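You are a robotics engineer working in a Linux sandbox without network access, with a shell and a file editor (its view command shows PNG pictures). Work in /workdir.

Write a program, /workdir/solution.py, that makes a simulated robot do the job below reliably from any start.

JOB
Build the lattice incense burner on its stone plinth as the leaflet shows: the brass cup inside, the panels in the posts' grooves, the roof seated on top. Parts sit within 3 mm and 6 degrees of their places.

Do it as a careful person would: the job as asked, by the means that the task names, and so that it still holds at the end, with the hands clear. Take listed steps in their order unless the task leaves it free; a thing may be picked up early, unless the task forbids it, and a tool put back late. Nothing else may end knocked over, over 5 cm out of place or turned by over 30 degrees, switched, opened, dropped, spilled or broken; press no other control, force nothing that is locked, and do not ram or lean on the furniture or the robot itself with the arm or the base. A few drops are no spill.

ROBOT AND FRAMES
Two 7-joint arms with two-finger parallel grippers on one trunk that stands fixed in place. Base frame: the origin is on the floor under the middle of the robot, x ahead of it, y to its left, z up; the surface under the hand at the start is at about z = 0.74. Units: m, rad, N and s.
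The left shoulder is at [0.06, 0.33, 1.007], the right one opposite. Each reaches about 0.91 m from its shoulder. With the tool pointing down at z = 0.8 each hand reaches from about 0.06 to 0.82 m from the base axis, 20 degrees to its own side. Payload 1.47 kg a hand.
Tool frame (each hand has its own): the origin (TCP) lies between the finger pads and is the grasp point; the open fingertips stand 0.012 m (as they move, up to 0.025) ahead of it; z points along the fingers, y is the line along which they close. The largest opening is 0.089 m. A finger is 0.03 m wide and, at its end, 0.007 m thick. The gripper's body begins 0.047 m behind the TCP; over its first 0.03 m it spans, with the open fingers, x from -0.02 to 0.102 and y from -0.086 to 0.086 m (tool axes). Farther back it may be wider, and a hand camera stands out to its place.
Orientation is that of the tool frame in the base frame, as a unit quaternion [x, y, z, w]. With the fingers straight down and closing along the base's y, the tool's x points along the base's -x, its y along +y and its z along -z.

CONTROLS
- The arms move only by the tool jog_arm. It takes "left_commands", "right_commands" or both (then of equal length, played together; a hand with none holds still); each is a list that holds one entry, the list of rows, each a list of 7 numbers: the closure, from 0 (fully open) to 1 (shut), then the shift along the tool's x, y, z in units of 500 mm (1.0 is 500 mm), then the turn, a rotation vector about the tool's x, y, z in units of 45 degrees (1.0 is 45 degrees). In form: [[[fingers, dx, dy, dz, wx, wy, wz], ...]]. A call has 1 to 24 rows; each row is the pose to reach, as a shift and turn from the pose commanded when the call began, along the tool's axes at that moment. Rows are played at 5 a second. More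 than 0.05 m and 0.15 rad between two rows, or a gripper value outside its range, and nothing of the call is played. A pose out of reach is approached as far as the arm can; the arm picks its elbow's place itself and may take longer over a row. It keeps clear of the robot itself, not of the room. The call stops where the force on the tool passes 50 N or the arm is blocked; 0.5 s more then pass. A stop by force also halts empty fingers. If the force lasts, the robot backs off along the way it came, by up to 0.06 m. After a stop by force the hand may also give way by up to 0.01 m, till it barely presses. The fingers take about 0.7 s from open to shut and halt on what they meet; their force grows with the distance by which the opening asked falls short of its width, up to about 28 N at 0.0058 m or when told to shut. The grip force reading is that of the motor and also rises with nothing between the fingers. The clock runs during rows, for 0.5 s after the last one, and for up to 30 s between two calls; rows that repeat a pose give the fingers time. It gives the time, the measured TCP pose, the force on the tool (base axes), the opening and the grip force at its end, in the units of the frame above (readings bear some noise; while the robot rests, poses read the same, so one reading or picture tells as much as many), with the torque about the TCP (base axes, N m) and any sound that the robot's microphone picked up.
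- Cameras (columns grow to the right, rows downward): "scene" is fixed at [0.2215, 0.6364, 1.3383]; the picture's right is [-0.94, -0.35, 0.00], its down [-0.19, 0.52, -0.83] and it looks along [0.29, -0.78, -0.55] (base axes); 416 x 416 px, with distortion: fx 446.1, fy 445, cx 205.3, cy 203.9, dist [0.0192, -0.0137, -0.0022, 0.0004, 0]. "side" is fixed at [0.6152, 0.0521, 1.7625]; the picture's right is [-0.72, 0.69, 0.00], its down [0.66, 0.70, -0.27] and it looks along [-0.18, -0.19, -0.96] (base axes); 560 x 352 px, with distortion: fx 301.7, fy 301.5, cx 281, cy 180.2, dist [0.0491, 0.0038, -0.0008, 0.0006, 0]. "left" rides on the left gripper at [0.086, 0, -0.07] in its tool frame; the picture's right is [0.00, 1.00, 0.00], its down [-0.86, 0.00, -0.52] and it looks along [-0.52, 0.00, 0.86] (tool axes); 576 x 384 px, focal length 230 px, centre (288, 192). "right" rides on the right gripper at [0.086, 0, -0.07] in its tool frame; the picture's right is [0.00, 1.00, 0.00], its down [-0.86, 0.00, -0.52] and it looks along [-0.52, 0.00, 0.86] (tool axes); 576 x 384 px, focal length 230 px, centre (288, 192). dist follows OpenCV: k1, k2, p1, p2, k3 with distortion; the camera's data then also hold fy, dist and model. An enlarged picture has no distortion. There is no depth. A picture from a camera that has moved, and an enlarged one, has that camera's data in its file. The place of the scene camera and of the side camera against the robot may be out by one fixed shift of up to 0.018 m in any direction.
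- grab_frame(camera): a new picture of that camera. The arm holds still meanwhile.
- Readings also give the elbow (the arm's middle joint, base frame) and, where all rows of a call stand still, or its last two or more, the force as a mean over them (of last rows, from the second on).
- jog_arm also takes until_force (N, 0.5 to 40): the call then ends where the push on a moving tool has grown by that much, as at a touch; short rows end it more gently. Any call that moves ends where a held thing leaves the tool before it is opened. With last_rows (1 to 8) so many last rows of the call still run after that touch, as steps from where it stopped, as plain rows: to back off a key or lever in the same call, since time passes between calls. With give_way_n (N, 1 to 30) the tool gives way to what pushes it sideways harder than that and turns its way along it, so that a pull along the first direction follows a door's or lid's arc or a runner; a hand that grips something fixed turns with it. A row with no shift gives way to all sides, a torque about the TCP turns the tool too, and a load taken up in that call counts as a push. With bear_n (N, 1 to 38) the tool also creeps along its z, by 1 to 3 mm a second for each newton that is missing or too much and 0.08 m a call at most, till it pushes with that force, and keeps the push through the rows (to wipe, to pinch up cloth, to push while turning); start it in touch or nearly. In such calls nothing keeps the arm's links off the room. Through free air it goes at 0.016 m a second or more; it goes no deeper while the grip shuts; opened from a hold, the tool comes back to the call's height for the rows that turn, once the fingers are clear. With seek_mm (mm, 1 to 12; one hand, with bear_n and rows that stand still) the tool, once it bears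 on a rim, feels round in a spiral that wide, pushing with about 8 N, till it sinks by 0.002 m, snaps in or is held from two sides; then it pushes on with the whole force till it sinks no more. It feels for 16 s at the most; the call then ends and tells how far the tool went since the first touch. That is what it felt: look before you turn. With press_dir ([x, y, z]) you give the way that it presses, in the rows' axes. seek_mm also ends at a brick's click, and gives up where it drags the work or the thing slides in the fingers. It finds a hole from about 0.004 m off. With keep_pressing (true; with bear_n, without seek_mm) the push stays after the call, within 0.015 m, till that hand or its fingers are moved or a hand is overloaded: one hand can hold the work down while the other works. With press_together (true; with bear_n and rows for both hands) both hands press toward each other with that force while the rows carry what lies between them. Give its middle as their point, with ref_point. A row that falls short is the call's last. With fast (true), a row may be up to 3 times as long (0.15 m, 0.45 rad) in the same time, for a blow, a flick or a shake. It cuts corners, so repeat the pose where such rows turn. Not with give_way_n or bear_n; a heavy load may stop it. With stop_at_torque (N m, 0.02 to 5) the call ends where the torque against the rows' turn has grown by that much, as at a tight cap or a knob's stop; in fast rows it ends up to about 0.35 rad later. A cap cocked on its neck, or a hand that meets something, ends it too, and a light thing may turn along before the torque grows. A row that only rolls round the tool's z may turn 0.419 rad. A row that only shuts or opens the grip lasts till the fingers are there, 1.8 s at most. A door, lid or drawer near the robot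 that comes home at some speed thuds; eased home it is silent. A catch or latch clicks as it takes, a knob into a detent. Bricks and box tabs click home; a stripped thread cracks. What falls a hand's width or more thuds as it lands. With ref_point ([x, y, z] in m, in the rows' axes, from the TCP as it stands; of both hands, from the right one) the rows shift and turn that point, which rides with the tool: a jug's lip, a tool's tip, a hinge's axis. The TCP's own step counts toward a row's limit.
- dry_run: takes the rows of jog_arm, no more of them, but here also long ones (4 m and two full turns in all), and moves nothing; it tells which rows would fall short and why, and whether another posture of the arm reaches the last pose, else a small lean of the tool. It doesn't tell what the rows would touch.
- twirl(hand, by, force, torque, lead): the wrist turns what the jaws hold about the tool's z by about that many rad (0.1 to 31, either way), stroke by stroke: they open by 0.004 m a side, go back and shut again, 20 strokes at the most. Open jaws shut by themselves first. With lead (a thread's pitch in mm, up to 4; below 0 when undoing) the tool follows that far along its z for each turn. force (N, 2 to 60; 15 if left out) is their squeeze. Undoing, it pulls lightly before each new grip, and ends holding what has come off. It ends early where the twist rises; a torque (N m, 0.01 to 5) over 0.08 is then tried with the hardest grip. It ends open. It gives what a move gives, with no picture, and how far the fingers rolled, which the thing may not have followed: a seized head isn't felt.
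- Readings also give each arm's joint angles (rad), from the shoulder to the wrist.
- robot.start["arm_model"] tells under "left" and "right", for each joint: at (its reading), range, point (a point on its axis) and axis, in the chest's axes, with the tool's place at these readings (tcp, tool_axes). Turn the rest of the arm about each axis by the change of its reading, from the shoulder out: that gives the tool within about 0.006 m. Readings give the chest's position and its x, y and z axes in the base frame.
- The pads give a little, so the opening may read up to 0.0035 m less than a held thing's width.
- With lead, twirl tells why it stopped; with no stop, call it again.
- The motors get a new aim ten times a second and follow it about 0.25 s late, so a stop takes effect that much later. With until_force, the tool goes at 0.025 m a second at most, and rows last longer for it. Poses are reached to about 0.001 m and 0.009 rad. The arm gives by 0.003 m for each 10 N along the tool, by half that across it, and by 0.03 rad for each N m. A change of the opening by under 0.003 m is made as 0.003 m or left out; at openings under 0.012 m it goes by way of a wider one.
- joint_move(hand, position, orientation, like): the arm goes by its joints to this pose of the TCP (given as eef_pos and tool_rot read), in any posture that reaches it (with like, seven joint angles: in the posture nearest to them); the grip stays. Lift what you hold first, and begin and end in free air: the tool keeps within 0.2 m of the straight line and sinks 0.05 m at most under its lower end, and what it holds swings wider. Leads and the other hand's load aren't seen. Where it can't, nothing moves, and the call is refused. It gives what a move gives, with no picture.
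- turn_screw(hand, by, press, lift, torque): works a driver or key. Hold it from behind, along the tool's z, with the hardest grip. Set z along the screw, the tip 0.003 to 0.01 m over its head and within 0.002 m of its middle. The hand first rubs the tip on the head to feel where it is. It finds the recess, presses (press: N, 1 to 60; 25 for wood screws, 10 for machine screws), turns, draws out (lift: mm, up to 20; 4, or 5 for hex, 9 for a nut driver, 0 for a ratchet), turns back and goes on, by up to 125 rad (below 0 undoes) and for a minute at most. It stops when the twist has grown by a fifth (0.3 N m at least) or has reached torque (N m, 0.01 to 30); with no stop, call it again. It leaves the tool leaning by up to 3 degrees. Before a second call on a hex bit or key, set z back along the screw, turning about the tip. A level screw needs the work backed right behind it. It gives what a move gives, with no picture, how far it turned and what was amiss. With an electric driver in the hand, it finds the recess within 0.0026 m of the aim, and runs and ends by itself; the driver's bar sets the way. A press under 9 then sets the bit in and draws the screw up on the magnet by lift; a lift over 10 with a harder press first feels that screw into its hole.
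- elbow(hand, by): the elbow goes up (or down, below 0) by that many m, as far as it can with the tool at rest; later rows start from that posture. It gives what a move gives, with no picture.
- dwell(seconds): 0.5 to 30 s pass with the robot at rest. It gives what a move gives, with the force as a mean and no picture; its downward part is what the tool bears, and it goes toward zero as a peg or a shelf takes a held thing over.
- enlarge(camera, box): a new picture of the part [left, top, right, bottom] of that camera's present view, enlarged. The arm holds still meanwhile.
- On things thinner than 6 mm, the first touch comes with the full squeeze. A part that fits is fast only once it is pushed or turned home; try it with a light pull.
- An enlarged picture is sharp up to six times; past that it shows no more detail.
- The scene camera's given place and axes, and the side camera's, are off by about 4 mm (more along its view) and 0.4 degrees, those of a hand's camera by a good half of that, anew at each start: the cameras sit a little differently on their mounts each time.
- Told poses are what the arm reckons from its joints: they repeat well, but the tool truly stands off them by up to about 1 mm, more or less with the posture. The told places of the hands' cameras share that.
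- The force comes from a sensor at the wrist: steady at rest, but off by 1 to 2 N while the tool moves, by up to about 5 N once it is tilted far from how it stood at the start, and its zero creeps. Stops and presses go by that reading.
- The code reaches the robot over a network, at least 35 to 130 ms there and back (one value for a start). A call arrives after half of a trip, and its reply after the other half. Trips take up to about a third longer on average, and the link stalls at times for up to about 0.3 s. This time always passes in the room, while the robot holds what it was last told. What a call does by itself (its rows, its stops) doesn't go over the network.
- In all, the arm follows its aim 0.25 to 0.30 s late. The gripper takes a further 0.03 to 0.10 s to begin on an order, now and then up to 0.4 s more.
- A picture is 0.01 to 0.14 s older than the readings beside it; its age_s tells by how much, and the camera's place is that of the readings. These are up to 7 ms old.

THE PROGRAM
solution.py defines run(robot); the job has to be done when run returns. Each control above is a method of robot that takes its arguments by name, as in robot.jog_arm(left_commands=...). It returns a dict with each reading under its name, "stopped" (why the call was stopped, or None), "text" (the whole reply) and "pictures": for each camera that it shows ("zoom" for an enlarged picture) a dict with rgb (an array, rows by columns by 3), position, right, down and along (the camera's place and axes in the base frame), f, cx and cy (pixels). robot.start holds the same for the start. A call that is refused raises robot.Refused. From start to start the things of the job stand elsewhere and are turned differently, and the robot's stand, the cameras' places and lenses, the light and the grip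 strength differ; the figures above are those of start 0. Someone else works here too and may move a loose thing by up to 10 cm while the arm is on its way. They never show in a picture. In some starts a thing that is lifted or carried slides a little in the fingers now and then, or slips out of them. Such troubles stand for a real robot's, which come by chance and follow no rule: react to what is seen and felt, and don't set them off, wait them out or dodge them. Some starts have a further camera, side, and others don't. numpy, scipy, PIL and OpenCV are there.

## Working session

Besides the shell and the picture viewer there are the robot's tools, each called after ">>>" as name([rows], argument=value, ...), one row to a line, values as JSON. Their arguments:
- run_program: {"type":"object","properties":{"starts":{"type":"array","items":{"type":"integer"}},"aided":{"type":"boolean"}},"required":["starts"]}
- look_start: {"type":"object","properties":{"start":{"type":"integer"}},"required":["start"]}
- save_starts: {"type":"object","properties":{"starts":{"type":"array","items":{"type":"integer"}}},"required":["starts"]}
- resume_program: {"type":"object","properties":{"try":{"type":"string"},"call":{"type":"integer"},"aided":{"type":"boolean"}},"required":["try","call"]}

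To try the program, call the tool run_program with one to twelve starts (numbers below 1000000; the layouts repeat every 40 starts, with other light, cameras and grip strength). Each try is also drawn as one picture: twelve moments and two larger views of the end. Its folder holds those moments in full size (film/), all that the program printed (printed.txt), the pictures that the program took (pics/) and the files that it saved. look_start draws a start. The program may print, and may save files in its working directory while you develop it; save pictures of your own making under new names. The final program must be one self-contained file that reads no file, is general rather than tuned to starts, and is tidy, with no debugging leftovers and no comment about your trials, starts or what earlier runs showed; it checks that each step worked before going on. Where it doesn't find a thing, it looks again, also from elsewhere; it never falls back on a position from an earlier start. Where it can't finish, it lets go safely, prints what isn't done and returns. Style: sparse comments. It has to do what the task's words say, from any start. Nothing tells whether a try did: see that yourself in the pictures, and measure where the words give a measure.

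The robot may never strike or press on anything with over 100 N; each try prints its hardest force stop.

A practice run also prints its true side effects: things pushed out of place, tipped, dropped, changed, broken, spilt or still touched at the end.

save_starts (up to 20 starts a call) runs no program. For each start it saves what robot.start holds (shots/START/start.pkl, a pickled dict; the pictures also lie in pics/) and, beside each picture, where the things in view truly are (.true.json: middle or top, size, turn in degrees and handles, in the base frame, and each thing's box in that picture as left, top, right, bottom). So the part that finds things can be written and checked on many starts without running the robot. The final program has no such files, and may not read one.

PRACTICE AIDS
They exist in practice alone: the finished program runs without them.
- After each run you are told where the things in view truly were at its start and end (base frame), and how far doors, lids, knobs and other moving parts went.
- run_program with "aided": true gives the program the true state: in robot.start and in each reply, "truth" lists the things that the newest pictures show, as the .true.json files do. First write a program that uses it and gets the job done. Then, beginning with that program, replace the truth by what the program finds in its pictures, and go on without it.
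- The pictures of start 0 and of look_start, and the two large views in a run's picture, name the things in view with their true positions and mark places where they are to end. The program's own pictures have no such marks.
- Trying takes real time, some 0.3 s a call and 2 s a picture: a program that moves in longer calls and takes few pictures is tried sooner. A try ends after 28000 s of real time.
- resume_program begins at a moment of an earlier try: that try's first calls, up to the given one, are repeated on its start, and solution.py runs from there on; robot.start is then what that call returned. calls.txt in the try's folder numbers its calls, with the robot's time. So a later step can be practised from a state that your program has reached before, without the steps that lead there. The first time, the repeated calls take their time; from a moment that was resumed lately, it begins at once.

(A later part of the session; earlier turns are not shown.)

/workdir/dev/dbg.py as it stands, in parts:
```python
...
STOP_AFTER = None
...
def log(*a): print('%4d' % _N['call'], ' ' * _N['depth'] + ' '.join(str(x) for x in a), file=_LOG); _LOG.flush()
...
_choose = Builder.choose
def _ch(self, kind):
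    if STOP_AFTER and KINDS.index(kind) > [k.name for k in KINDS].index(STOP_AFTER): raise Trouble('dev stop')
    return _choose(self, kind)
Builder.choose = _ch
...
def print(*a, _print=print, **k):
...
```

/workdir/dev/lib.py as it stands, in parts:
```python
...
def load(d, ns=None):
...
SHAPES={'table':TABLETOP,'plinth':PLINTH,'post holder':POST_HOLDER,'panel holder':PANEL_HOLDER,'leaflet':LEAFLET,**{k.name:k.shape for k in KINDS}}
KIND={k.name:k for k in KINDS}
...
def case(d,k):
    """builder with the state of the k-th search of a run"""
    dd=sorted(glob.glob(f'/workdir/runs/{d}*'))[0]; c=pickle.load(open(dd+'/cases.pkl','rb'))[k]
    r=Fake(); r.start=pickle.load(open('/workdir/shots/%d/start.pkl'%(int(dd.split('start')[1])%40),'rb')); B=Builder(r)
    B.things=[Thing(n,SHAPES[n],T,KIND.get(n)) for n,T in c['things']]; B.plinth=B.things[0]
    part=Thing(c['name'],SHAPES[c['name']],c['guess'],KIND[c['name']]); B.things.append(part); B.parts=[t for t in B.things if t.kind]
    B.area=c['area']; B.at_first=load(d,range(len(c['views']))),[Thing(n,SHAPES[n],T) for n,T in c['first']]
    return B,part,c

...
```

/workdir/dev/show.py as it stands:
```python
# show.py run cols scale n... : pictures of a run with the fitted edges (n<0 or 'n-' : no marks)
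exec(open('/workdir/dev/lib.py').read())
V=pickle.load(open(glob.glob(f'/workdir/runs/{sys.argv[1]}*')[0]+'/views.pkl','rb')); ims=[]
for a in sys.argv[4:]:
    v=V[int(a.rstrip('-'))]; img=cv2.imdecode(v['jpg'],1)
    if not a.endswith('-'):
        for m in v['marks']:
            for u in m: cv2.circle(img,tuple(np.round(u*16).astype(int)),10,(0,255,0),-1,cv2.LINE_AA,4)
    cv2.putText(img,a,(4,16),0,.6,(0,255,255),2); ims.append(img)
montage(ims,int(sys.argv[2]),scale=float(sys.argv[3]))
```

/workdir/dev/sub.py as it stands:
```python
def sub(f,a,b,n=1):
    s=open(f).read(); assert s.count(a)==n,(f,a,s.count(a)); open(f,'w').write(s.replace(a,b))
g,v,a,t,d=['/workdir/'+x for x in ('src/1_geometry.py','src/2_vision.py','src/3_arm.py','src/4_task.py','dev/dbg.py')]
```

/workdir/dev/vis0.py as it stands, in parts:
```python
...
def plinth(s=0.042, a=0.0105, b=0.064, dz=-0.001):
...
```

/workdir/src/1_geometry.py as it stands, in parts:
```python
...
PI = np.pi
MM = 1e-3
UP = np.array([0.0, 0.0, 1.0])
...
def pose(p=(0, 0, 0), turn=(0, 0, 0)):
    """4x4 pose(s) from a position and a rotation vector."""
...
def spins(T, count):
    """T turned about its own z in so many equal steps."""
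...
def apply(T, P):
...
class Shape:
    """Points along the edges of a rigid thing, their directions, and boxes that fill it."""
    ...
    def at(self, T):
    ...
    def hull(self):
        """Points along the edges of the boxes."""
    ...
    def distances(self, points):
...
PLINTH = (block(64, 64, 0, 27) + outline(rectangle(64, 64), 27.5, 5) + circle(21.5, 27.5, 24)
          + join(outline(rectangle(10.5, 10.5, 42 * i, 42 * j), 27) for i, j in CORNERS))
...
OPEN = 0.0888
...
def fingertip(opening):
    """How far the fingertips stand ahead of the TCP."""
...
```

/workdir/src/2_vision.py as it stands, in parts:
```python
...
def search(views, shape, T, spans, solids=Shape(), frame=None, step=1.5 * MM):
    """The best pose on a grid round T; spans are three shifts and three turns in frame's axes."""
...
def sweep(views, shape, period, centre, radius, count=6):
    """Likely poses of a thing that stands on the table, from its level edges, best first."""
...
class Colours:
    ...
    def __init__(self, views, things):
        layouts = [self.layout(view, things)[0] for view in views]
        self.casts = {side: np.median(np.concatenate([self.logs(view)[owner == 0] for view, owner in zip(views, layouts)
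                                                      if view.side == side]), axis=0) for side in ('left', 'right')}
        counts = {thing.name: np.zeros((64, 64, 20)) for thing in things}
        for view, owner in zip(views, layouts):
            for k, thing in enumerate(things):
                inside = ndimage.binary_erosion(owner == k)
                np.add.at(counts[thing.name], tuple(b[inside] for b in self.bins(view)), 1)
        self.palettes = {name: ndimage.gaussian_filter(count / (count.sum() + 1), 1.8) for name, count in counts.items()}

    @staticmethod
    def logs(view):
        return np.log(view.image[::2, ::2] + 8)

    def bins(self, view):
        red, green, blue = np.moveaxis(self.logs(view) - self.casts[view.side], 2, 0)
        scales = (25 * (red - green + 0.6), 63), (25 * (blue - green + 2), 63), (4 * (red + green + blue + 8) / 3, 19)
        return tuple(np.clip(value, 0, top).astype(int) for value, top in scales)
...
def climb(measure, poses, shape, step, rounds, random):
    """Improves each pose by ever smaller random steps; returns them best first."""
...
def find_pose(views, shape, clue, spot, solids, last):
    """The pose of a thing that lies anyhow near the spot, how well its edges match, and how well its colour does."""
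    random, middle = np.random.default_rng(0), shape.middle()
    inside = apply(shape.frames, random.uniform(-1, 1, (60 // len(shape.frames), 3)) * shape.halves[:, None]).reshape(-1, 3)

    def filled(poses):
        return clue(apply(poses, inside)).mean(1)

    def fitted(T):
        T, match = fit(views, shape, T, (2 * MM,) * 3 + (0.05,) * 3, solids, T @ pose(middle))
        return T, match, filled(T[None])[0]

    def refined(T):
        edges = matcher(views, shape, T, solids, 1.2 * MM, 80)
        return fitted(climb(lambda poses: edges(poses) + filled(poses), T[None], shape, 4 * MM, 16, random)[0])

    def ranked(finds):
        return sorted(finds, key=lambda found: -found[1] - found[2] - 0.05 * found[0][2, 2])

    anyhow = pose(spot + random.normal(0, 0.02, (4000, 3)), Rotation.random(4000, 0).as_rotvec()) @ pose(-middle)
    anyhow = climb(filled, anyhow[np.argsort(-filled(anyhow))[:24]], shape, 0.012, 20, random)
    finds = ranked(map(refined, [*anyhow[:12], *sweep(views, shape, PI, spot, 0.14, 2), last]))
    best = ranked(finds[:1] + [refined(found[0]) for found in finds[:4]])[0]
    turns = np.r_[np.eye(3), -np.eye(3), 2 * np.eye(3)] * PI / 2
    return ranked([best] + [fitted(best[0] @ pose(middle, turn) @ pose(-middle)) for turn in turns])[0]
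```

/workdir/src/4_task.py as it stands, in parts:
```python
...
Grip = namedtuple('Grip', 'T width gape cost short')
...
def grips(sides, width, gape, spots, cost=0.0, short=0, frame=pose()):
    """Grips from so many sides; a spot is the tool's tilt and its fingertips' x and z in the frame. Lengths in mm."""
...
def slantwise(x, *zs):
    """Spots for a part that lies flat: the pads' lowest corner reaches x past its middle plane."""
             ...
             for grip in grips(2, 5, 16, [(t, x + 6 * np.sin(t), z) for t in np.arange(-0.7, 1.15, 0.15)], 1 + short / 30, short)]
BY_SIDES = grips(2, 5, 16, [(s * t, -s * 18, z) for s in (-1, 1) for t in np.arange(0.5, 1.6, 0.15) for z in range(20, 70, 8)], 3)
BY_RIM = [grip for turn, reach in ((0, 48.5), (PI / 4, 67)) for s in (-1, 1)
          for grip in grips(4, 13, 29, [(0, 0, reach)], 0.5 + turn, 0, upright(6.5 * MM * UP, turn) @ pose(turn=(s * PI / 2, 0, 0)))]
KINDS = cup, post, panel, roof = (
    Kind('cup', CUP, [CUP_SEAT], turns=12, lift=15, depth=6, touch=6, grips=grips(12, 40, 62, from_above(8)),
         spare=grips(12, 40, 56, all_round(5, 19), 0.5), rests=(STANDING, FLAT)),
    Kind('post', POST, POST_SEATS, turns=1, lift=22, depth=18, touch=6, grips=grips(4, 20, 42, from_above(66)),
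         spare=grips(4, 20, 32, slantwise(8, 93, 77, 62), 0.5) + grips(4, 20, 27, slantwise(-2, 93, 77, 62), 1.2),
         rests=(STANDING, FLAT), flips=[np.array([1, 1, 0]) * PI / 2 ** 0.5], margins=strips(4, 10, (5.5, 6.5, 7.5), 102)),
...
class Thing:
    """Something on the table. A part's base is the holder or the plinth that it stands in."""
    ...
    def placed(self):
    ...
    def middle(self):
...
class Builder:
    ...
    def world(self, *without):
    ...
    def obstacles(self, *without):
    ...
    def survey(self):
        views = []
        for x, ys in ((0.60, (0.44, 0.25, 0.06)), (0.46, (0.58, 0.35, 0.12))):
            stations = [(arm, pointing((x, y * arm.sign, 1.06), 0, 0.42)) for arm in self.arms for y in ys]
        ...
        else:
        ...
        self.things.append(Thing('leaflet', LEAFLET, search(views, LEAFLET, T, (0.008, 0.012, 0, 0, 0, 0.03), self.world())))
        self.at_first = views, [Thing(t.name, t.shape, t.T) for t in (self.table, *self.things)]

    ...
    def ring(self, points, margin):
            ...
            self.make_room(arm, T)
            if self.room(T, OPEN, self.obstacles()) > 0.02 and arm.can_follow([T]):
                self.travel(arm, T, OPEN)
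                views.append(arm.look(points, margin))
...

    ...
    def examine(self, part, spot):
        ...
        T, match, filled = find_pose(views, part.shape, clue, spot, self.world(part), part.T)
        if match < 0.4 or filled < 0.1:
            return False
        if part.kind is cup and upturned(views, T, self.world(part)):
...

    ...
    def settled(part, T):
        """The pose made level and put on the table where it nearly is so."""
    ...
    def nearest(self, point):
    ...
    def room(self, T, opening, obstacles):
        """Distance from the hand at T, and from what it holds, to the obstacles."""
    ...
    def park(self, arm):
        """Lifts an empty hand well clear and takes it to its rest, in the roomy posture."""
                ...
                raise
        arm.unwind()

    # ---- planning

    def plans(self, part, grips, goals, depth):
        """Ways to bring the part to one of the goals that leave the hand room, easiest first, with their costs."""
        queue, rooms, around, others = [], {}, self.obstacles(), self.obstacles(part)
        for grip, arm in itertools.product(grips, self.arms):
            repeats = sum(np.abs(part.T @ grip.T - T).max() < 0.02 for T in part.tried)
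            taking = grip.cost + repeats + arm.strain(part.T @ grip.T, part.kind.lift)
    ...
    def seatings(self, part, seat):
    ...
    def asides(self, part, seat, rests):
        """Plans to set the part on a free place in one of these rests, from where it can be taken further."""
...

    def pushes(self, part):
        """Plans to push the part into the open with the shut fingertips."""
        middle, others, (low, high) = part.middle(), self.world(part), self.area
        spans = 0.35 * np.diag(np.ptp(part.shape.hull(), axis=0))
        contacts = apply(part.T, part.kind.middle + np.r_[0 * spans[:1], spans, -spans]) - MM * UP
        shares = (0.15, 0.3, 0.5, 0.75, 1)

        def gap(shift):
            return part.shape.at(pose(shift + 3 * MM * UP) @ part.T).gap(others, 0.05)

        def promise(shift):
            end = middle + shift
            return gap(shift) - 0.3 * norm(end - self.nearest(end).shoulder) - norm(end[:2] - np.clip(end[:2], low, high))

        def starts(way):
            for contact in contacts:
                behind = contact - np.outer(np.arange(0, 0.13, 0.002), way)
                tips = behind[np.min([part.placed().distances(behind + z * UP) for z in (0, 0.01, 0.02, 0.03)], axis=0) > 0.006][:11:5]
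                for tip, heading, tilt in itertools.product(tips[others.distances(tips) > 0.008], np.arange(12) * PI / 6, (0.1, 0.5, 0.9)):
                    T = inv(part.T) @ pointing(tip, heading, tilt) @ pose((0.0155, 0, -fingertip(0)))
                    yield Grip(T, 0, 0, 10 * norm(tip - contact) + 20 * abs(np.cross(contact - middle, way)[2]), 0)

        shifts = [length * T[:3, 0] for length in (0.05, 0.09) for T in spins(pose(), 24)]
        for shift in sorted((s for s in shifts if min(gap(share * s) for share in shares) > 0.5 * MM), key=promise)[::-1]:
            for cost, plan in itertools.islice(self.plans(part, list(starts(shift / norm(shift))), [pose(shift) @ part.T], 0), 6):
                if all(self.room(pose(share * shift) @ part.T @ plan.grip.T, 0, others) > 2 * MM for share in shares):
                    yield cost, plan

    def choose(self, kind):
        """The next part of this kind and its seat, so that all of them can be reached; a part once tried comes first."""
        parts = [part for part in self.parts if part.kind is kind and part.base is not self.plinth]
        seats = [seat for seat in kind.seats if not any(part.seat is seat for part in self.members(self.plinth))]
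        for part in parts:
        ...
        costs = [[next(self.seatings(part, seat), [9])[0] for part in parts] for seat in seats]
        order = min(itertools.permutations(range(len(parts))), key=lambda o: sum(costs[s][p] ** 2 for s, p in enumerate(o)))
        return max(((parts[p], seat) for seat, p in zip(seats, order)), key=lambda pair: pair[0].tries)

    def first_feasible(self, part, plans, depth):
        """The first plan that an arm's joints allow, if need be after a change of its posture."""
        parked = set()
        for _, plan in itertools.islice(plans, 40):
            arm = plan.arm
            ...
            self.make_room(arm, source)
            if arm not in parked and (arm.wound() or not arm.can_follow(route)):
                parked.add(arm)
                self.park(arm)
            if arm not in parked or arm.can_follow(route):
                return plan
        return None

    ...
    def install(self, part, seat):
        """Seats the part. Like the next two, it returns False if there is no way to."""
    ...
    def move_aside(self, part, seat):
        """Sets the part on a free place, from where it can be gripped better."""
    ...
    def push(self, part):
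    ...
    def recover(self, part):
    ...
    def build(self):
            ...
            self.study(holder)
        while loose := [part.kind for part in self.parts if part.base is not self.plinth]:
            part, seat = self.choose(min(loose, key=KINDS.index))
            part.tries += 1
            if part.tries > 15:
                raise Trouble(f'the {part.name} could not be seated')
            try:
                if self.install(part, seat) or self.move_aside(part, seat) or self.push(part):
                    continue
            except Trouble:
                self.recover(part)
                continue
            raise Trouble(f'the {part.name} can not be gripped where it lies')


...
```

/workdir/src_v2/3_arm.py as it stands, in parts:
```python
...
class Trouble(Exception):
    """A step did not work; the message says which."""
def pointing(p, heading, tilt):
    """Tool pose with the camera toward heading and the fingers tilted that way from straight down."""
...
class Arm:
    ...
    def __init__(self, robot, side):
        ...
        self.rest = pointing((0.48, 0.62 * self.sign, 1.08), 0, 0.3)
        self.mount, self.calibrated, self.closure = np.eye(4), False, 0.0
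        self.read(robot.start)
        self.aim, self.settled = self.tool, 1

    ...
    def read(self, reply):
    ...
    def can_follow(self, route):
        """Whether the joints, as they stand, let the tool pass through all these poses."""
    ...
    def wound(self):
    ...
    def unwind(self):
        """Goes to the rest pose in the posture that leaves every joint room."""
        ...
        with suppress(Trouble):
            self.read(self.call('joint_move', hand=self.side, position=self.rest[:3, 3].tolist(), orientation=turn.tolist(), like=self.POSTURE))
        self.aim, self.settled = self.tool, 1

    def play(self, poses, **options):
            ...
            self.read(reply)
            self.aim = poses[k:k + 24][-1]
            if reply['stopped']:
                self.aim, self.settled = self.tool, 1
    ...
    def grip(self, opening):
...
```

View /tmp/m.png

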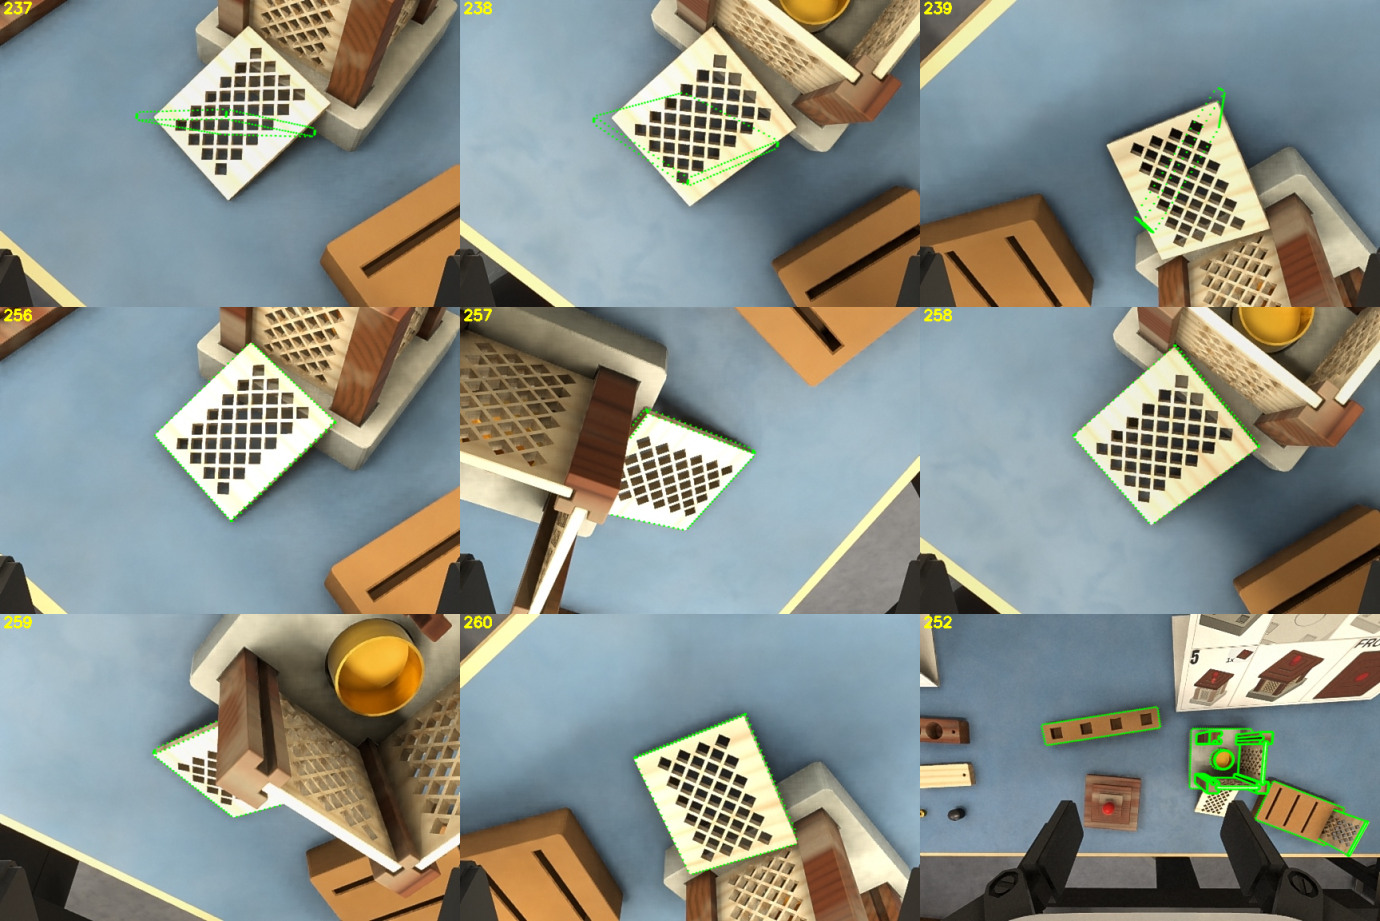

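```bash
cd /workdir; grep -E "^ +(7[2-9][0-9]|8[0-2][0-9]) " runs/026_start46/log.txt | grep -E "SPOT|best_of|follow|DRY|POSE|examine" | cut -c1-190; python dev/k4.py 2>&1 | tail -1; cat dev/k4.py
```

```text
 742  fit follow ? pic [231, 232, 233, 234, 235, 236] q 0.60 (539.6 -39.5 739.1|0.1 0.0) d [ 0.31 -0.68  0.    0.   -0.    1.08]
 742  best_of ? q 0.64 (539.7 -39.2 740.0|45.1 0.0) [231, 232, 233, 234, 235, 236]
 742  fit follow ? pic [231, 232, 233, 234, 235, 236] q 0.93 (608.7 216.3 740.0|98.7 0.0) d [-0.1   0.18  0.   -0.    0.   -1.86]
 742  best_of ? q 0.93 (608.7 216.3 740.0|44.9 0.0) [231, 232, 233, 234, 235, 236]
 742  fit follow ? pic [231, 232, 233, 234, 235, 236] q 0.79 (418.3 -222.1 740.0|69.6 0.0) d [ 0.43  0.28  0.    0.   -0.    4.57]
 742  best_of ? q 0.76 (418.3 -222.1 740.0|45.3 0.0) [231, 232, 233, 234, 235, 236]
 742  SPOT [427.45 -45.47 743.  ] truth minus believed [20.55  9.47 17.  ] yaw -101 tilt 69
 742  > examine [-0.7 -0.1  0.1  1.9  0.2  1.1 -0.8] [-0.3  0.2  0.9  1.7 -0.5  1.   0.8]
 746   DRY right hand would fall short: row 15, 16, 17, 18, 19, 20, 21, 22 (row 15: joint 6, 7 at its end (1 is at the shoulder); short by 0.007 m and 0.105 rad; another posture of the arm r
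 750   DRY right hand would fall short: row 5 (row 5: joint 6 at its end (1 is at the shoulder); short by 0.021 m and 0.087 rad; another posture of the arm reaches the last pose)
 753   POSE panel [237, 238, 239] (432.2 0.5 729.7|146.6 52.0) q 0.08 filled 0.33 truth minus believed [11.25 -4.15  4.72] yaw -101 tilt 69 2s
 753  SPOT [463.45  -3.47 791.  ] truth minus believed [-15.45 -32.53 -31.  ] yaw -101 tilt 69
 753  > examine [-0.7 -0.1  0.1  1.9  0.2  1.1 -0.8] [ 1.2  0.5 -0.3  1.5 -3.1 -1.2  1.5]
 768   POSE panel [240, 241, 242, 243, 244] (508.1 -22.0 748.1|90.3 6.5) q 0.52 filled -0.26 truth minus believed [ -5.99 -14.72  19.7 ] yaw -90 tilt 0 4s
 768  SPOT [469.45 -81.47 791.  ] truth minus believed [28.55 42.47 18.  ] yaw -90 tilt 0
 768  > examine [-0.7 -0.1  0.1  1.9  0.2  1.1 -0.8] [ 1.6  0.1 -0.8  1.9 -0.   1.2 -1.6]
 778   DRY right hand would fall short: row 4, 5 (row 4: joint 6 at its end (1 is at the shoulder); short by 0.011 m and 0.052 rad; another posture of the arm reaches the last pose)
 779   DRY right hand would fall short: row 10, 11, 12, 13, 14, 15, 16, 17, 18 (row 10: joint 6, 7 at its end (1 is at the shoulder); short by 0.005 m and 0.105 rad; another posture of the a
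 779   POSE panel [245, 246, 247] (479.6 -1.8 740.7|176.3 52.1) q 0.09 filled 0.12 truth minus believed [-12.42  -7.65  -6.16] yaw -101 tilt 69 3s
 779  > examine [-0.7 -0.1  0.1  1.9  0.2  1.1 -0.8] [-0.8  0.5  1.8  2.   2.2 -1.  -2.3]
 780   DRY right hand would fall short: row 5 (row 5: the arm would meet the robot's body; short by 0.023 m and 0.105 rad; another posture of the arm reaches the last pose)
 787   DRY right hand would fall short: row 4, 5 (row 4: joint 6 at its end (1 is at the shoulder); short by 0.008 m and 0.035 rad; another posture of the arm reaches the last pose)
 788   DRY right hand would fall short: row 10, 11, 12, 13, 14, 15, 16, 17, 18 (row 10: joint 6, 7 at its end (1 is at the shoulder); short by 0.004 m and 0.087 rad; another posture of the a
 788   POSE panel [248, 249] (489.7 -21.1 741.4|-101.4 3.2) q 0.53 filled -0.15 truth minus believed [  6.68 -16.23  26.14] yaw -90 tilt 0 2s
 807  fit follow ? pic [250, 251, 252, 253, 254, 255] q 0.60 (539.8 -39.1 739.1|-0.1 0.0) d [ 0.48 -0.29  0.    0.   -0.   -1.51]
 807  best_of ? q 0.61 (539.8 -39.9 740.0|44.9 0.0) [250, 251, 252, 253, 254, 255]
 807  fit follow ? pic [250, 251, 252, 253, 254, 255] q 0.93 (608.9 216.0 740.0|98.7 0.0) d [-0.45 -0.    0.    0.    0.   -1.73]
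 807  best_of ? q 0.93 (608.9 215.9 740.0|44.9 0.0) [250, 251, 252, 253, 254, 255]
 807  fit follow ? pic [250, 251, 252, 253, 254, 255] q 0.76 (418.5 -222.1 740.0|69.3 0.0) d [ 0.48  0.09  0.    0.   -0.   -1.23]
 807  best_of ? q 0.75 (418.4 -222.1 740.0|44.9 0.0) [250, 251, 252, 253, 254, 255]
 807  SPOT [433.45 -39.47 743.  ] truth minus believed [14.55  3.47 17.  ] yaw -101 tilt 69
 807  > examine [-0.9 -0.1  0.2  1.9  0.2  1.1 -0.8] [-1.1 -0.5  1.5  1.9  0.4  1.   0.4]
 822   POSE panel [256, 257, 258, 259, 260] (410.1 -26.2 744.3|78.6 68.7) q 0.81 filled -0.03 truth minus believed [ 0.24 -1.    0.59] yaw -101 tilt 69 4s
 822  SPOT [307.45 152.53 743.  ] truth minus believed [ 140.55 -188.53   17.  ] yaw -101 tilt 69
 822  > examine [-0.9 -0.1  0.2  1.9  0.2  1.1 -0.8] [-1.4 -0.   2.3  2.1 -0.1  1.  -1.5]
 824   DRY left hand would fall short: row 7, 8, 9, 10 (row 7: the arm would meet the robot's body; short by 0.013 m and 0.017 rad; no clear posture reaches the last pose from here)

# re-run the finder on stored cases
exec(open('/workdir/dev/lib.py').read())
from multiprocessing import Pool
def job(a):
    d,k=a; B,part,c=case(d,k); sp=c['spots'][0]; V=load(d,sp['views'])
    s=sp['spot']
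    T,q,f=find_pose(V,part.shape,B.colours.clue(V,[B.table,*B.known(part)],part.name,-0.3),sp['spot'],B.world(part),part.T)
    m=apply(T,part.kind.middle); t=min([t for t in sp['truth'] if part.name in t['name'] and 'holder' not in t['name']] or [dict(centre=np.nan,tilt=0)],key=lambda t:norm(t['centre']-m))
    return '%s %d %s spot err %.0f q %.2f f %.2f err %s lean %.0f true %d'%(d,k,part.name,norm(s-t['centre'])*1e3,q,f,np.round((m-t['centre'])*1e3,1),np.degrees(lean_of(T)),t['tilt'])
jobs=[]
for dd in sorted(sum((glob.glob(f'/workdir/runs/{a}*') for a in sys.argv[1:]),[])):
    seen=[]
    for k,c in enumerate(pickle.load(open(dd+'/cases.pkl','rb'))):
        if c['spots'] and (c['name']=='roof' or not any(norm(c['spots'][0]['spot']-x)<.02 for x in seen)): jobs.append((dd.split('/')[-1],k)); seen.append(c['spots'][0]['spot'])
with Pool(2) as p: print('\n'.join(p.map(job,jobs)))
```

```bash
cd /workdir; python dev/k4.py 022 023 024 025 026 > /tmp/k4_old.txt 2>/tmp/k4_err.txt; wc -l /tmp/k4_old.txt; tail -3 /tmp/k4_err.txt
```

```text
Still running in the background as job /tmp/bash_jobs.1000/54124ec97010 (pid 6750).
```

```bash
cd /workdir; cat /tmp/bash_jobs.1000/54124ec97010/stdout; cat > dev/k4s.py <<'E'
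import sys,re,numpy as np
for f in sys.argv[1:]:
    L=open(f).read().strip().split('\n'); R=[]
    for l in L:
        m=re.search(r'spot err (\S+) q (\S+) f (\S+) err \[(.*?)\] lean (\d+) true (\d+)',l)
        if not m: continue
        e=np.linalg.norm([float(x) for x in m[4].split()]); R.append((float(m[1]),float(m[2]),float(m[3]),e,l))
    ok=[r for r in R if r[3]<4 and r[0]<80]; print(f,len(R),'right',len(ok),'q',np.percentile([r[1] for r in ok],[0,5,50]),'f',np.percentile([r[2] for r in ok],[0,5,50]))
    for r in R:
        if r[3]>=4 or r[0]>=80 or r[2]<.3 or r[1]<.5: print('  ',r[4])
E
python dev/k4s.py /tmp/k4_old.txt
python - <<'E'
exec(open('/workdir/dev/sub.py').read())
sub(v,'''                np.add.at(counts[thing.name], tuple(b[inside] for b in self.bins(view)), 1)
''','''                # A part that has fallen may catch more light than it did standing.
                for gain, weight in ((1, 1), (1.5, 0.4), (2.2, 0.2))[:3 if thing.kind else 1]:
                    np.add.at(counts[thing.name], tuple(b[inside] for b in self.bins(view, gain)), weight)
''')
sub(v,'''    def logs(view):
        return np.log(view.image[::2, ::2] + 8)

    def bins(self, view):
        red, green, blue = np.moveaxis(self.logs(view) - self.casts[view.side], 2, 0)
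''','''    def logs(view, gain=1):
        return np.log(np.minimum(view.image[::2, ::2] * gain, 255) + 8)

    def bins(self, view, gain=1):
        red, green, blue = np.moveaxis(self.logs(view, gain) - self.casts[view.side], 2, 0)
''')
sub(t,"[Thing(t.name, t.shape, t.T) for t in (self.table, *self.things)]","[Thing(t.name, t.shape, t.T, t.kind) for t in (self.table, *self.things)]")
sub('/workdir/dev/lib.py',"[Thing(n,SHAPES[n],T) for n,T in c['first']]","[Thing(n,SHAPES[n],T,KIND.get(n)) for n,T in c['first']]")
E
grep -n "at_first" dev/lib.py; python - <<'E'
import pickle
c=pickle.load(open('/workdir/runs/026_start46/cases.pkl','rb'))[0]; print(c['views'])
E
```

```text
199 /tmp/k4_old.txt
/tmp/k4_old.txt 199 right 188 q [0.56   0.6435 0.78  ] f [0.1    0.4535 0.86  ]
   023_start22 10 roof spot err 110 q 0.82 f 0.38 err [-0.1 -1.  -0.9] lean 1 true 0
   024_start32 7 panel spot err 80 q 0.86 f 0.79 err [-0.3 -0.1  0.6] lean 90 true 90
   025_start3 5 post spot err 18 q 0.69 f 0.25 err [-0.4 -0.9 -0.3] lean 50 true 51
   025_start3 9 panel spot err 9 q 0.75 f 0.18 err [ 0.5  1.3 -1.2] lean 30 true 150
   025_start3 15 panel spot err 27 q 0.78 f 0.10 err [-0.7  0.5  0.2] lean 0 true 0
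   025_start38 8 panel spot err 16 q 0.80 f 0.21 err [ 0.7 -0.4 -1.1] lean 4 true 4
   026_start41 4 post spot err 83 q 0.70 f 0.70 err [-0.7 -0.2 -0.5] lean 90 true 90
   026_start42 0 post spot err 19 q 0.62 f 0.27 err [-1.7  0.5  0.1] lean 89 true 89
   026_start46 8 panel spot err 28 q 0.19 f 0.15 err [  0.2 -21.2  12.4] lean 87 true 69
   026_start46 9 panel spot err 53 q 0.76 f -0.27 err [ 4.1 -0.1 -0.1] lean 6 true 0
   026_start46 10 panel spot err 54 q 0.34 f -0.20 err [ -4.3  19.4 -29.6] lean 5 true 0
   026_start46 11 panel spot err 71 q 0.84 f -0.30 err [-1.3  8.8 -8.4] lean 6 true 0
   026_start46 13 panel spot err 236 q 0.30 f -0.05 err [-142.1  128.2   20.1] lean 2 true 69
   026_start46 14 panel spot err 30 q 0.70 f -0.21 err [4.  0.2 0.4] lean 6 true 0
   026_start46 17 panel spot err 535 q 0.22 f 0.65 err [107.8 605.4 -30.7] lean 134 true 0
   026_start46 18 panel spot err 549 q 0.24 f 0.61 err [109.7 592.  -23.6] lean 14 true 0
31:    B.area=c['area']; B.at_first=load(d,range(len(c['views']))),[Thing(n,SHAPES[n],T,KIND.get(n)) for n,T in c['first']]
[39, 40, 41, 42, 43, 44]
```

```bash
cd /workdir; python - <<'E'
exec(open('/workdir/dev/sub.py').read())
sub('/workdir/dev/lib.py',"load(d,range(len(c['views'])))","load(d,eval(re.search(r'best_of PLINTH.*(\\[.*\\])',open(dd+'/log.txt').read())[1]))")
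E
timeout 570 python dev/k4.py 023 024 025 026_start46 026_start42 > /tmp/k4_new.txt 2>/tmp/k4_err.txt; python dev/k4s.py /tmp/k4_new.txt
```

```text
/tmp/k4_new.txt 130 right 121 q [0.26 0.62 0.78] f [0.13 0.3  0.86]
   023_start22 10 roof spot err 110 q 0.82 f 0.38 err [-0.1 -1.  -0.9] lean 1 true 0
   023_start27 3 panel spot err 25 q 0.33 f 0.53 err [ 2.3 -3.2 -2. ] lean 128 true 58
   024_start32 7 panel spot err 80 q 0.86 f 0.82 err [-0.3 -0.1  0.6] lean 90 true 90
   025_start3 5 post spot err 18 q 0.69 f 0.19 err [-0.4 -0.9 -0.2] lean 50 true 51
   025_start3 8 post spot err 39 q 0.69 f 0.27 err [-0.2  0.2 -1.4] lean 21 true 21
   025_start3 15 panel spot err 27 q 0.78 f 0.17 err [-0.7  0.5  0.2] lean 0 true 0
   026_start42 0 post spot err 19 q 0.62 f 0.22 err [-1.7  0.5  0.1] lean 89 true 89
   026_start46 9 panel spot err 48 q 0.26 f 0.13 err [-1.8  0.9  2.8] lean 75 true 69
   026_start46 10 panel spot err 59 q 0.42 f 0.21 err [ 5.3  1.3 -1.3] lean 85 true 69
   026_start46 11 panel spot err 75 q 0.34 f 0.40 err [ 3.5 -1.1 10.9] lean 79 true 69
   026_start46 13 panel spot err 236 q 0.32 f 0.26 err [-163.2   98.6   14.2] lean 29 true 69
   026_start46 14 panel spot err 48 q 0.24 f 0.03 err [  1.6 -13.3   8. ] lean 31 true 69
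   026_start46 17 panel spot err 548 q 0.19 f 0.59 err [ 47.4 601.3  13.5] lean 36 true 69
   026_start46 18 panel spot err 549 q 0.25 f 0.59 err [109.8 591.8 -23.4] lean 14 true 0
```

```bash
cd /workdir; python - <<'E'
exec(open('/workdir/dev/sub.py').read())
sub(v,'''    anyhow = pose(spot + random.normal(0, 0.02, (4000, 3)), Rotation.random(4000, 0).as_rotvec()) @ pose(-middle)
    anyhow = climb(filled, anyhow[np.argsort(-filled(anyhow))[:24]], shape, 0.012, 20, random)
    finds = ranked(map(refined, [*anyhow[:12], *sweep(views, shape, PI, spot, 0.14, 2), last]))
    best = ranked(finds[:1] + [refined(found[0]) for found in finds[:4]])[0]
''','''    starts = [*sweep(views, shape, PI, spot, 0.14, 2), last]
    for attempt in range(4):
        anyhow = pose(spot + random.normal(0, 0.02, (4000, 3)), Rotation.random(4000, attempt).as_rotvec()) @ pose(-middle)
        anyhow = climb(filled, anyhow[np.argsort(-filled(anyhow))[:24]], shape, 0.012, 20, random)
        finds = ranked(map(refined, [*anyhow[:12], *starts]))
        best = ranked(finds[:1] + [refined(found[0]) for found in finds[:4]])[0]
        if best[1] > 0.55 and best[2] > 0:
            break
        starts, spot = best[:1], apply(best[0], middle)
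''')
sub(t,'''        if match < 0.4 or filled < 0.1:
''','''        if match < 0.45 or filled < max(-0.05, 0.65 - match):
''')
# posture handling
sub(t,'''            if self.room(T, OPEN, self.obstacles()) > 0.02 and arm.can_follow([T]):
''','''            if self.room(T, OPEN, self.obstacles()) > 0.02 and self.able(arm, [T]):
''')
sub(t,'''        arm.unwind()

''','''        arm.unwind()

    def able(self, arm, route):
        """Whether the arm's joints allow the route, if need be after a change of its posture."""
        if not arm.unwound and (arm.wound() or not arm.can_follow(route)):
            self.park(arm)
        return not arm.unwound or arm.can_follow(route)

''')
sub(t,'''        """The first plan that an arm's joints allow, if need be after a change of its posture."""
        parked = set()
''','')
sub(t,'''            if arm not in parked and (arm.wound() or not arm.can_follow(route)):
                parked.add(arm)
                self.park(arm)
            if arm not in parked or arm.can_follow(route):
''','''            if self.able(arm, route):
''')
sub(a,'''        self.mount, self.calibrated, self.closure = np.eye(4), False, 0.0
''','''        self.mount, self.calibrated, self.unwound, self.closure = np.eye(4), False, False, 0.0
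''')
sub(a,'''like=self.POSTURE))
        self.aim, self.settled = self.tool, 1
''','''like=self.POSTURE))
        self.aim, self.settled, self.unwound = self.tool, 1, True
''')
sub(a,'''            self.aim = poses[k:k + 24][-1]
''','''            self.aim, self.unwound = poses[k:k + 24][-1], False
''')
# postponing
sub(t,'''        parts = [part for part in self.parts if part.kind is kind and part.base is not self.plinth]
        seats =''','''        seats =''')
sub(t,'''    def choose(self, kind):
        """The next part of this kind and its seat, so that all of them can be reached; a part once tried comes first."""
''','''    def choose(self, parts):
        """The next of these like parts and its seat, so that all of them can be reached; a part once tried comes first."""
        kind = parts[0].kind
''')
sub(t,'''        order = min(itertools.permutations(range(len(parts))), key=lambda o: sum(costs[s][p] ** 2 for s, p in enumerate(o)))
        return max(((parts[p], seat) for seat, p in zip(seats, order)), key=lambda pair: pair[0].tries)
''','''        orders = itertools.permutations(range(len(seats)), len(parts))
        order = min(orders, key=lambda order: sum(costs[s][p] ** 2 for p, s in enumerate(order)))
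        part, s = max(zip(parts, order), key=lambda pair: (pair[0].tries, -pair[1]))
        return part, seats[s]
''')
sub(t,'''        while loose := [part.kind for part in self.parts if part.base is not self.plinth]:
            part, seat = self.choose(min(loose, key=KINDS.index))
            part.tries += 1
            if part.tries > 15:
                raise Trouble(f'the {part.name} could not be seated')
            try:
                if self.install(part, seat) or self.move_aside(part, seat) or self.push(part):
                    continue
            except Trouble:
                self.recover(part)
                continue
            raise Trouble(f'the {part.name} can not be gripped where it lies')
''','''        stuck = []
        while loose := [part for part in self.parts if part.base is not self.plinth]:
            kind = min((part.kind for part in loose), key=KINDS.index)
            ready = [part for part in loose if part.kind is kind and part not in stuck and part.tries < 20]
            if not ready:
                raise Trouble(f'a {kind.name} could not be {"gripped where it lies" if stuck else "seated"}')
            part, seat = self.choose(ready)
            part.tries += 1
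            try:
                tried = self.install(part, seat) or self.move_aside(part, seat) or self.push(part)
                stuck = [] if tried else [*stuck, part]
            except Trouble:
                self.recover(part)
''')
sub(d,'''def _ch(self, kind):
    if STOP_AFTER and KINDS.index(kind)''','''def _ch(self, parts):
    if STOP_AFTER and KINDS.index(parts[0].kind)''')
sub(d,"return _choose(self, kind)","return _choose(self, parts)")
E
cat > dev/k7.py <<'E'
# what the planner can do with a stored case, as it was and with the like parts out of the way
exec(open('/workdir/dev/lib.py').read())
B,part,c=case(sys.argv[1],int(sys.argv[2])); part.T=B.settled(part,c.get('up',c['spots'][-1]['found'][0])); kind=part.kind
def options(seat):
    t0=time.time(); out=['direct %s'%bool(next(B.seatings(part,seat),None))]
    for j,r in enumerate(kind.rests): out.append('rest%d %s'%(j,bool(next(B.asides(part,seat,r),None))))
    pl=next(B.pushes(part),None); out.append('push %s'%(pl and (pl[1].goal-part.T)[:3,3])); print(*out,'%.0fs'%(time.time()-t0))
free=[s for s in kind.seats if not any(p.kind is kind and p is not part and norm(p.middle()-apply(B.plinth.T@s,kind.middle))<.01 for p in B.parts)]
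loose=[p for p in B.parts if p.kind is kind and p is not part and not any(norm(p.middle()-apply(B.plinth.T@s,kind.middle))<.01 for s in kind.seats)]
options(free[0])
for p in loose: p.T=B.plinth.T@free.pop(); options(free[0])
E
python dev/k7.py 026_start43 -1; python dev/k7.py 025_start38 -1; python dev/k7.py 025_start39 -1; python dev/show.py 025_start38 5 0.5 249 250 251 252 253; cp /tmp/m.png /tmp/a.png;  python dev/show.py 025_start39 5 0.5 54 55 56 57 58; python -c "
import cv2,numpy as np; cv2.imwrite('/tmp/m.png',np.vstack([cv2.imread('/tmp/a.png'),cv2.imread('/tmp/m.png')]))"
```

```text
direct False rest0 False rest1 False rest2 False push None 1s
direct False rest0 False rest1 False rest2 False push None 1s
direct False rest0 False rest1 False rest2 False push None 1s
direct False rest0 False rest1 False rest2 False push None 1s
direct False rest0 False rest1 False rest2 False push None 7s
direct False rest0 False rest1 False rest2 False push None 7s
direct False rest0 False rest1 False rest2 False push None 7s
direct False rest0 False rest1 False push None 2s
direct False rest0 False rest1 True push None 2s
direct False rest0 False rest1 True push None 2s
direct False rest0 False rest1 True push None 2s
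```

View /tmp/m.png

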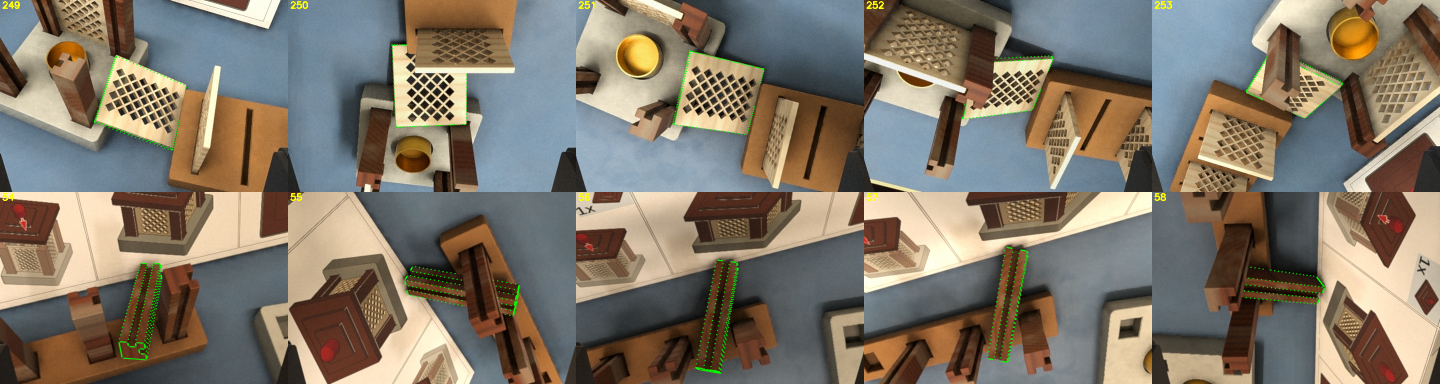

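```bash
cd /workdir; python - <<'E'
exec(open('/workdir/dev/sub.py').read())
sub(t,'''BY_SIDES = grips(2, 5, 16, [(s * t, -s * 18, z) for s in (-1, 1) for t in np.arange(0.5, 1.6, 0.15) for z in range(20, 70, 8)], 3)
''','''BY_SIDES = (grips(2, 5, 16, [(s * t, -s * 18, z) for s in (-1, 1) for t in np.arange(0.5, 1.6, 0.15) for z in range(44, 70, 8)], 3)
            + grips(2, 73, 88.8, slantwise(1.8, 62, 50), 3, frame=pose(turn=UP * PI / 2))
            + grips(1, 83, 88.8, slantwise(1.8, 0, 14, 26), 4, frame=pose(41.5 * MM * UP, (PI / 2, 0, 0)) @ pose(turn=(0, PI / 2, 0))))
''')
sub(t,'''        def gap(shift):
            return part.shape.at(pose(shift + 3 * MM * UP) @ part.T).gap(others, 0.05)
''','''        def gap(shift, size=1.0):
            return Shape(frames=part.shape.frames, halves=size * part.shape.halves).at(pose(shift + 3 * MM * UP) @ part.T).gap(others, 0.05)
''')
sub(t,'''        for shift in sorted((s for s in shifts if min(gap(share * s) for share in shares) > 0.5 * MM), key=promise)[::-1]:
''','''        # Where no way is clear, one that is nearly so will do: the part turns as it slides.
        ways = [sorted((s for s in shifts if min(gap(share * s, size) for share in shares) > 0.5 * MM), key=promise) for size in (0.7, 1)]
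        for shift in (ways[0] + ways[1])[::-1]:
''')
E
python - <<'E'
exec(open('/workdir/dev/lib.py').read())
for g in panel.spare:
    if abs(g.width-.083)<1e-6 and abs(g.T[1,2])>.999: print(g.T[:3].T.round(3).tolist())
print(len(panel.spare),len(post.spare))
E
python dev/k7.py 026_start43 -1; python dev/k7.py 025_start38 -1; time python dev/k6.py panel 60
```

```text
[[-1.0, 0.0, -0.0], [0.0, -0.0, -1.0], [-0.0, -1.0, 0.0], [-0.015, 0.012, 0.042]]
[[-1.0, 0.0, -0.0], [0.0, -0.0, -1.0], [-0.0, -1.0, 0.0], [-0.001, 0.012, 0.042]]
[[-1.0, 0.0, -0.0], [0.0, -0.0, -1.0], [-0.0, -1.0, 0.0], [0.011, 0.012, 0.042]]
[[1.0, 0.0, 0.0], [0.0, -0.0, -1.0], [0.0, 1.0, -0.0], [-0.016, -0.012, 0.042]]
[[1.0, 0.0, 0.0], [0.0, -0.0, -1.0], [0.0, 1.0, -0.0], [-0.001, -0.012, 0.042]]
[[1.0, 0.0, 0.0], [0.0, -0.0, -1.0], [0.0, 1.0, -0.0], [0.01, -0.012, 0.042]]
[[-1.0, -0.0, 0.0], [0.0, 0.0, 1.0], [-0.0, 1.0, -0.0], [-0.015, -0.012, 0.042]]
[[-1.0, -0.0, 0.0], [0.0, 0.0, 1.0], [-0.0, 1.0, -0.0], [-0.001, -0.012, 0.042]]
[[-1.0, -0.0, 0.0], [0.0, 0.0, 1.0], [-0.0, 1.0, -0.0], [0.011, -0.012, 0.042]]
[[1.0, 0.0, 0.0], [0.0, 0.0, 1.0], [0.0, -1.0, 0.0], [-0.016, 0.012, 0.042]]
[[1.0, 0.0, 0.0], [0.0, 0.0, 1.0], [0.0, -1.0, 0.0], [-0.001, 0.012, 0.042]]
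[[1.0, 0.0, 0.0], [0.0, 0.0, 1.0], [0.0, -1.0, 0.0], [0.01, 0.012, 0.042]]
1000 984
direct False rest0 False rest1 False rest2 False push [ 0.013 -0.048  0.   ] 3s
direct False rest0 False rest1 False rest2 False push [ 0.013 -0.048  0.   ] 3s
direct False rest0 False rest1 False rest2 False push [ 0.013 -0.048  0.   ] 3s
direct False rest0 False rest1 False rest2 False push [ 0.013 -0.048  0.   ] 3s
direct False rest0 True rest1 False rest2 False push [-0.09  0.    0.  ] 8s
direct False rest0 True rest1 False rest2 False push [-0.09  0.    0.  ] 8s
direct False rest0 True rest1 False rest2 False push [-0.09  0.    0.  ] 8s
panel Counter({'rest0 direct': 35, 'direct': 24, 'drag rest0 direct': 1})
[]
real	0m18.268s
user	0m35.029s
sys	0m0.248s
```

```bash
cd /workdir; python - <<'E'
exec(open('/workdir/dev/sub.py').read())
sub(t,"grips(1, 83, 88.8, slantwise(1.8, 0, 14, 26), 4,","grips(2, 83, 88.8, slantwise(1.8, 14, 26), 4,")
s=open(t).read(); i=s.index('    def pushes('); j=s.index('    def choose(')
s=s[:i]+'''    def pushes(self, part):
        """Plans to push the part into the open with the shut fingertips."""
        middle, others, (low, high) = part.middle(), self.world(part), self.area
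        spans = 0.35 * np.diag(np.ptp(part.shape.hull(), axis=0))
        contacts = apply(part.T, part.kind.middle + np.r_[0 * spans[:1], spans, -spans]) - MM * UP
        shares = (0.15, 0.3, 0.5, 0.75, 1)

        def promise(shape, shift):
            gaps = [shape.at(pose(share * shift + 3 * MM * UP) @ part.T).gap(others, 0.05) for share in shares]
            end = middle + shift
            remote = 0.3 * norm(end - self.nearest(end).shoulder) + norm(end[:2] - np.clip(end[:2], low, high))
            return gaps[-1] - remote if min(gaps) > 0.5 * MM else None

        def starts(way):
            for contact in contacts:
                behind = contact - np.outer(np.arange(0, 0.13, 0.002), way)
                tips = behind[np.min([part.placed().distances(behind + z * UP) for z in (0, 0.01, 0.02, 0.03)], axis=0) > 0.006][:11:5]
                for tip, heading, tilt in itertools.product(tips[others.distances(tips) > 0.008], np.arange(12) * PI / 6, (0.1, 0.5, 0.9)):
                    T = inv(part.T) @ pointing(tip, heading, tilt) @ pose((0.0155, 0, -fingertip(0)))
                    yield Grip(T, 0, 0, 10 * norm(tip - contact) + 20 * abs(np.cross(contact - middle, way)[2]), 0)

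        # Where no way is clear, one that is nearly so will do: the part turns as it slides.
        for shape in (part.shape, Shape(frames=part.shape.frames, halves=0.7 * part.shape.halves)):
            ways = [(promise(shape, length * T[:3, 0]), length, T[:3, 0]) for length in (0.05, 0.09) for T in spins(pose(), 24)]
            for _, length, way in sorted((w for w in ways if w[0] is not None), key=lambda w: -w[0]):
                for cost, plan in itertools.islice(self.plans(part, list(starts(way)), [pose(length * way) @ part.T], 0), 6):
                    if all(self.room(pose(share * length * way) @ part.T @ plan.grip.T, 0, others) > 2 * MM for share in shares):
                        yield cost, plan

'''+s[j:]
open(t,'w').write(s)
E
python dev/k7.py 026_start43 -1; time python dev/k6.py panel 300;  time python dev/k6.py post 200
```

```text
direct False rest0 False rest1 False rest2 False push [ 0.013 -0.048  0.   ] 4s
direct False rest0 False rest1 False rest2 False push [ 0.013 -0.048  0.   ] 4s
direct False rest0 False rest1 False rest2 False push [ 0.013 -0.048  0.   ] 4s
direct False rest0 False rest1 False rest2 False push [ 0.013 -0.048  0.   ] 4s
panel Counter({'rest0 direct': 188, 'direct': 101, 'drag rest0 direct': 6, 'rest2 rest0 direct': 1, 'none': 1, 'drag drag rest0 direct': 1, 'rest2 direct': 1, 'drag drag none': 1})
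[(4, 868), (0, 831)]
post Counter({'rest0 direct': 107, 'rest1 rest0 direct': 61, 'none': 8, 'drag rest0 direct': 7, 'drag drag drag drag drag drag': 6, 'drag drag rest0 direct': 5, 'drag rest1 rest0 direct': 3, 'drag drag rest1 rest0 direct': 1, 'drag drag none': 1, 'drag drag drag drag drag rest1': 1})
[(1, 701), (26, 917), (1, 729), (35, 791), (2, 623), (35, 842), (13, 793), (12, 802), (7, 814)]
real	2m20.753s
user	4m3.376s
sys	0m1.425s

real	5m34.033s
user	9m11.189s
sys	0m0.390s
```

```bash
cd /workdir; python - <<'E'
import glob,cv2,numpy as np,os,time
F=[f for f in glob.glob('/tmp/f_p*.png') if time.time()-os.path.getmtime(f)<900]; ims=[cv2.resize(cv2.imread(f)[20:,50:550],(375,285),interpolation=cv2.INTER_AREA) for f in sorted(F)]
for f,im in zip(sorted(F),ims): cv2.putText(im,f[7:-4],(5,15),0,.5,(0,0,0),1)
while len(ims)%4: ims.append(ims[0]*0)
cv2.imwrite('/tmp/m.png',np.vstack([np.hstack(ims[i:i+4]) for i in range(0,len(ims),4)]))
E
```

```text
(no output)
```

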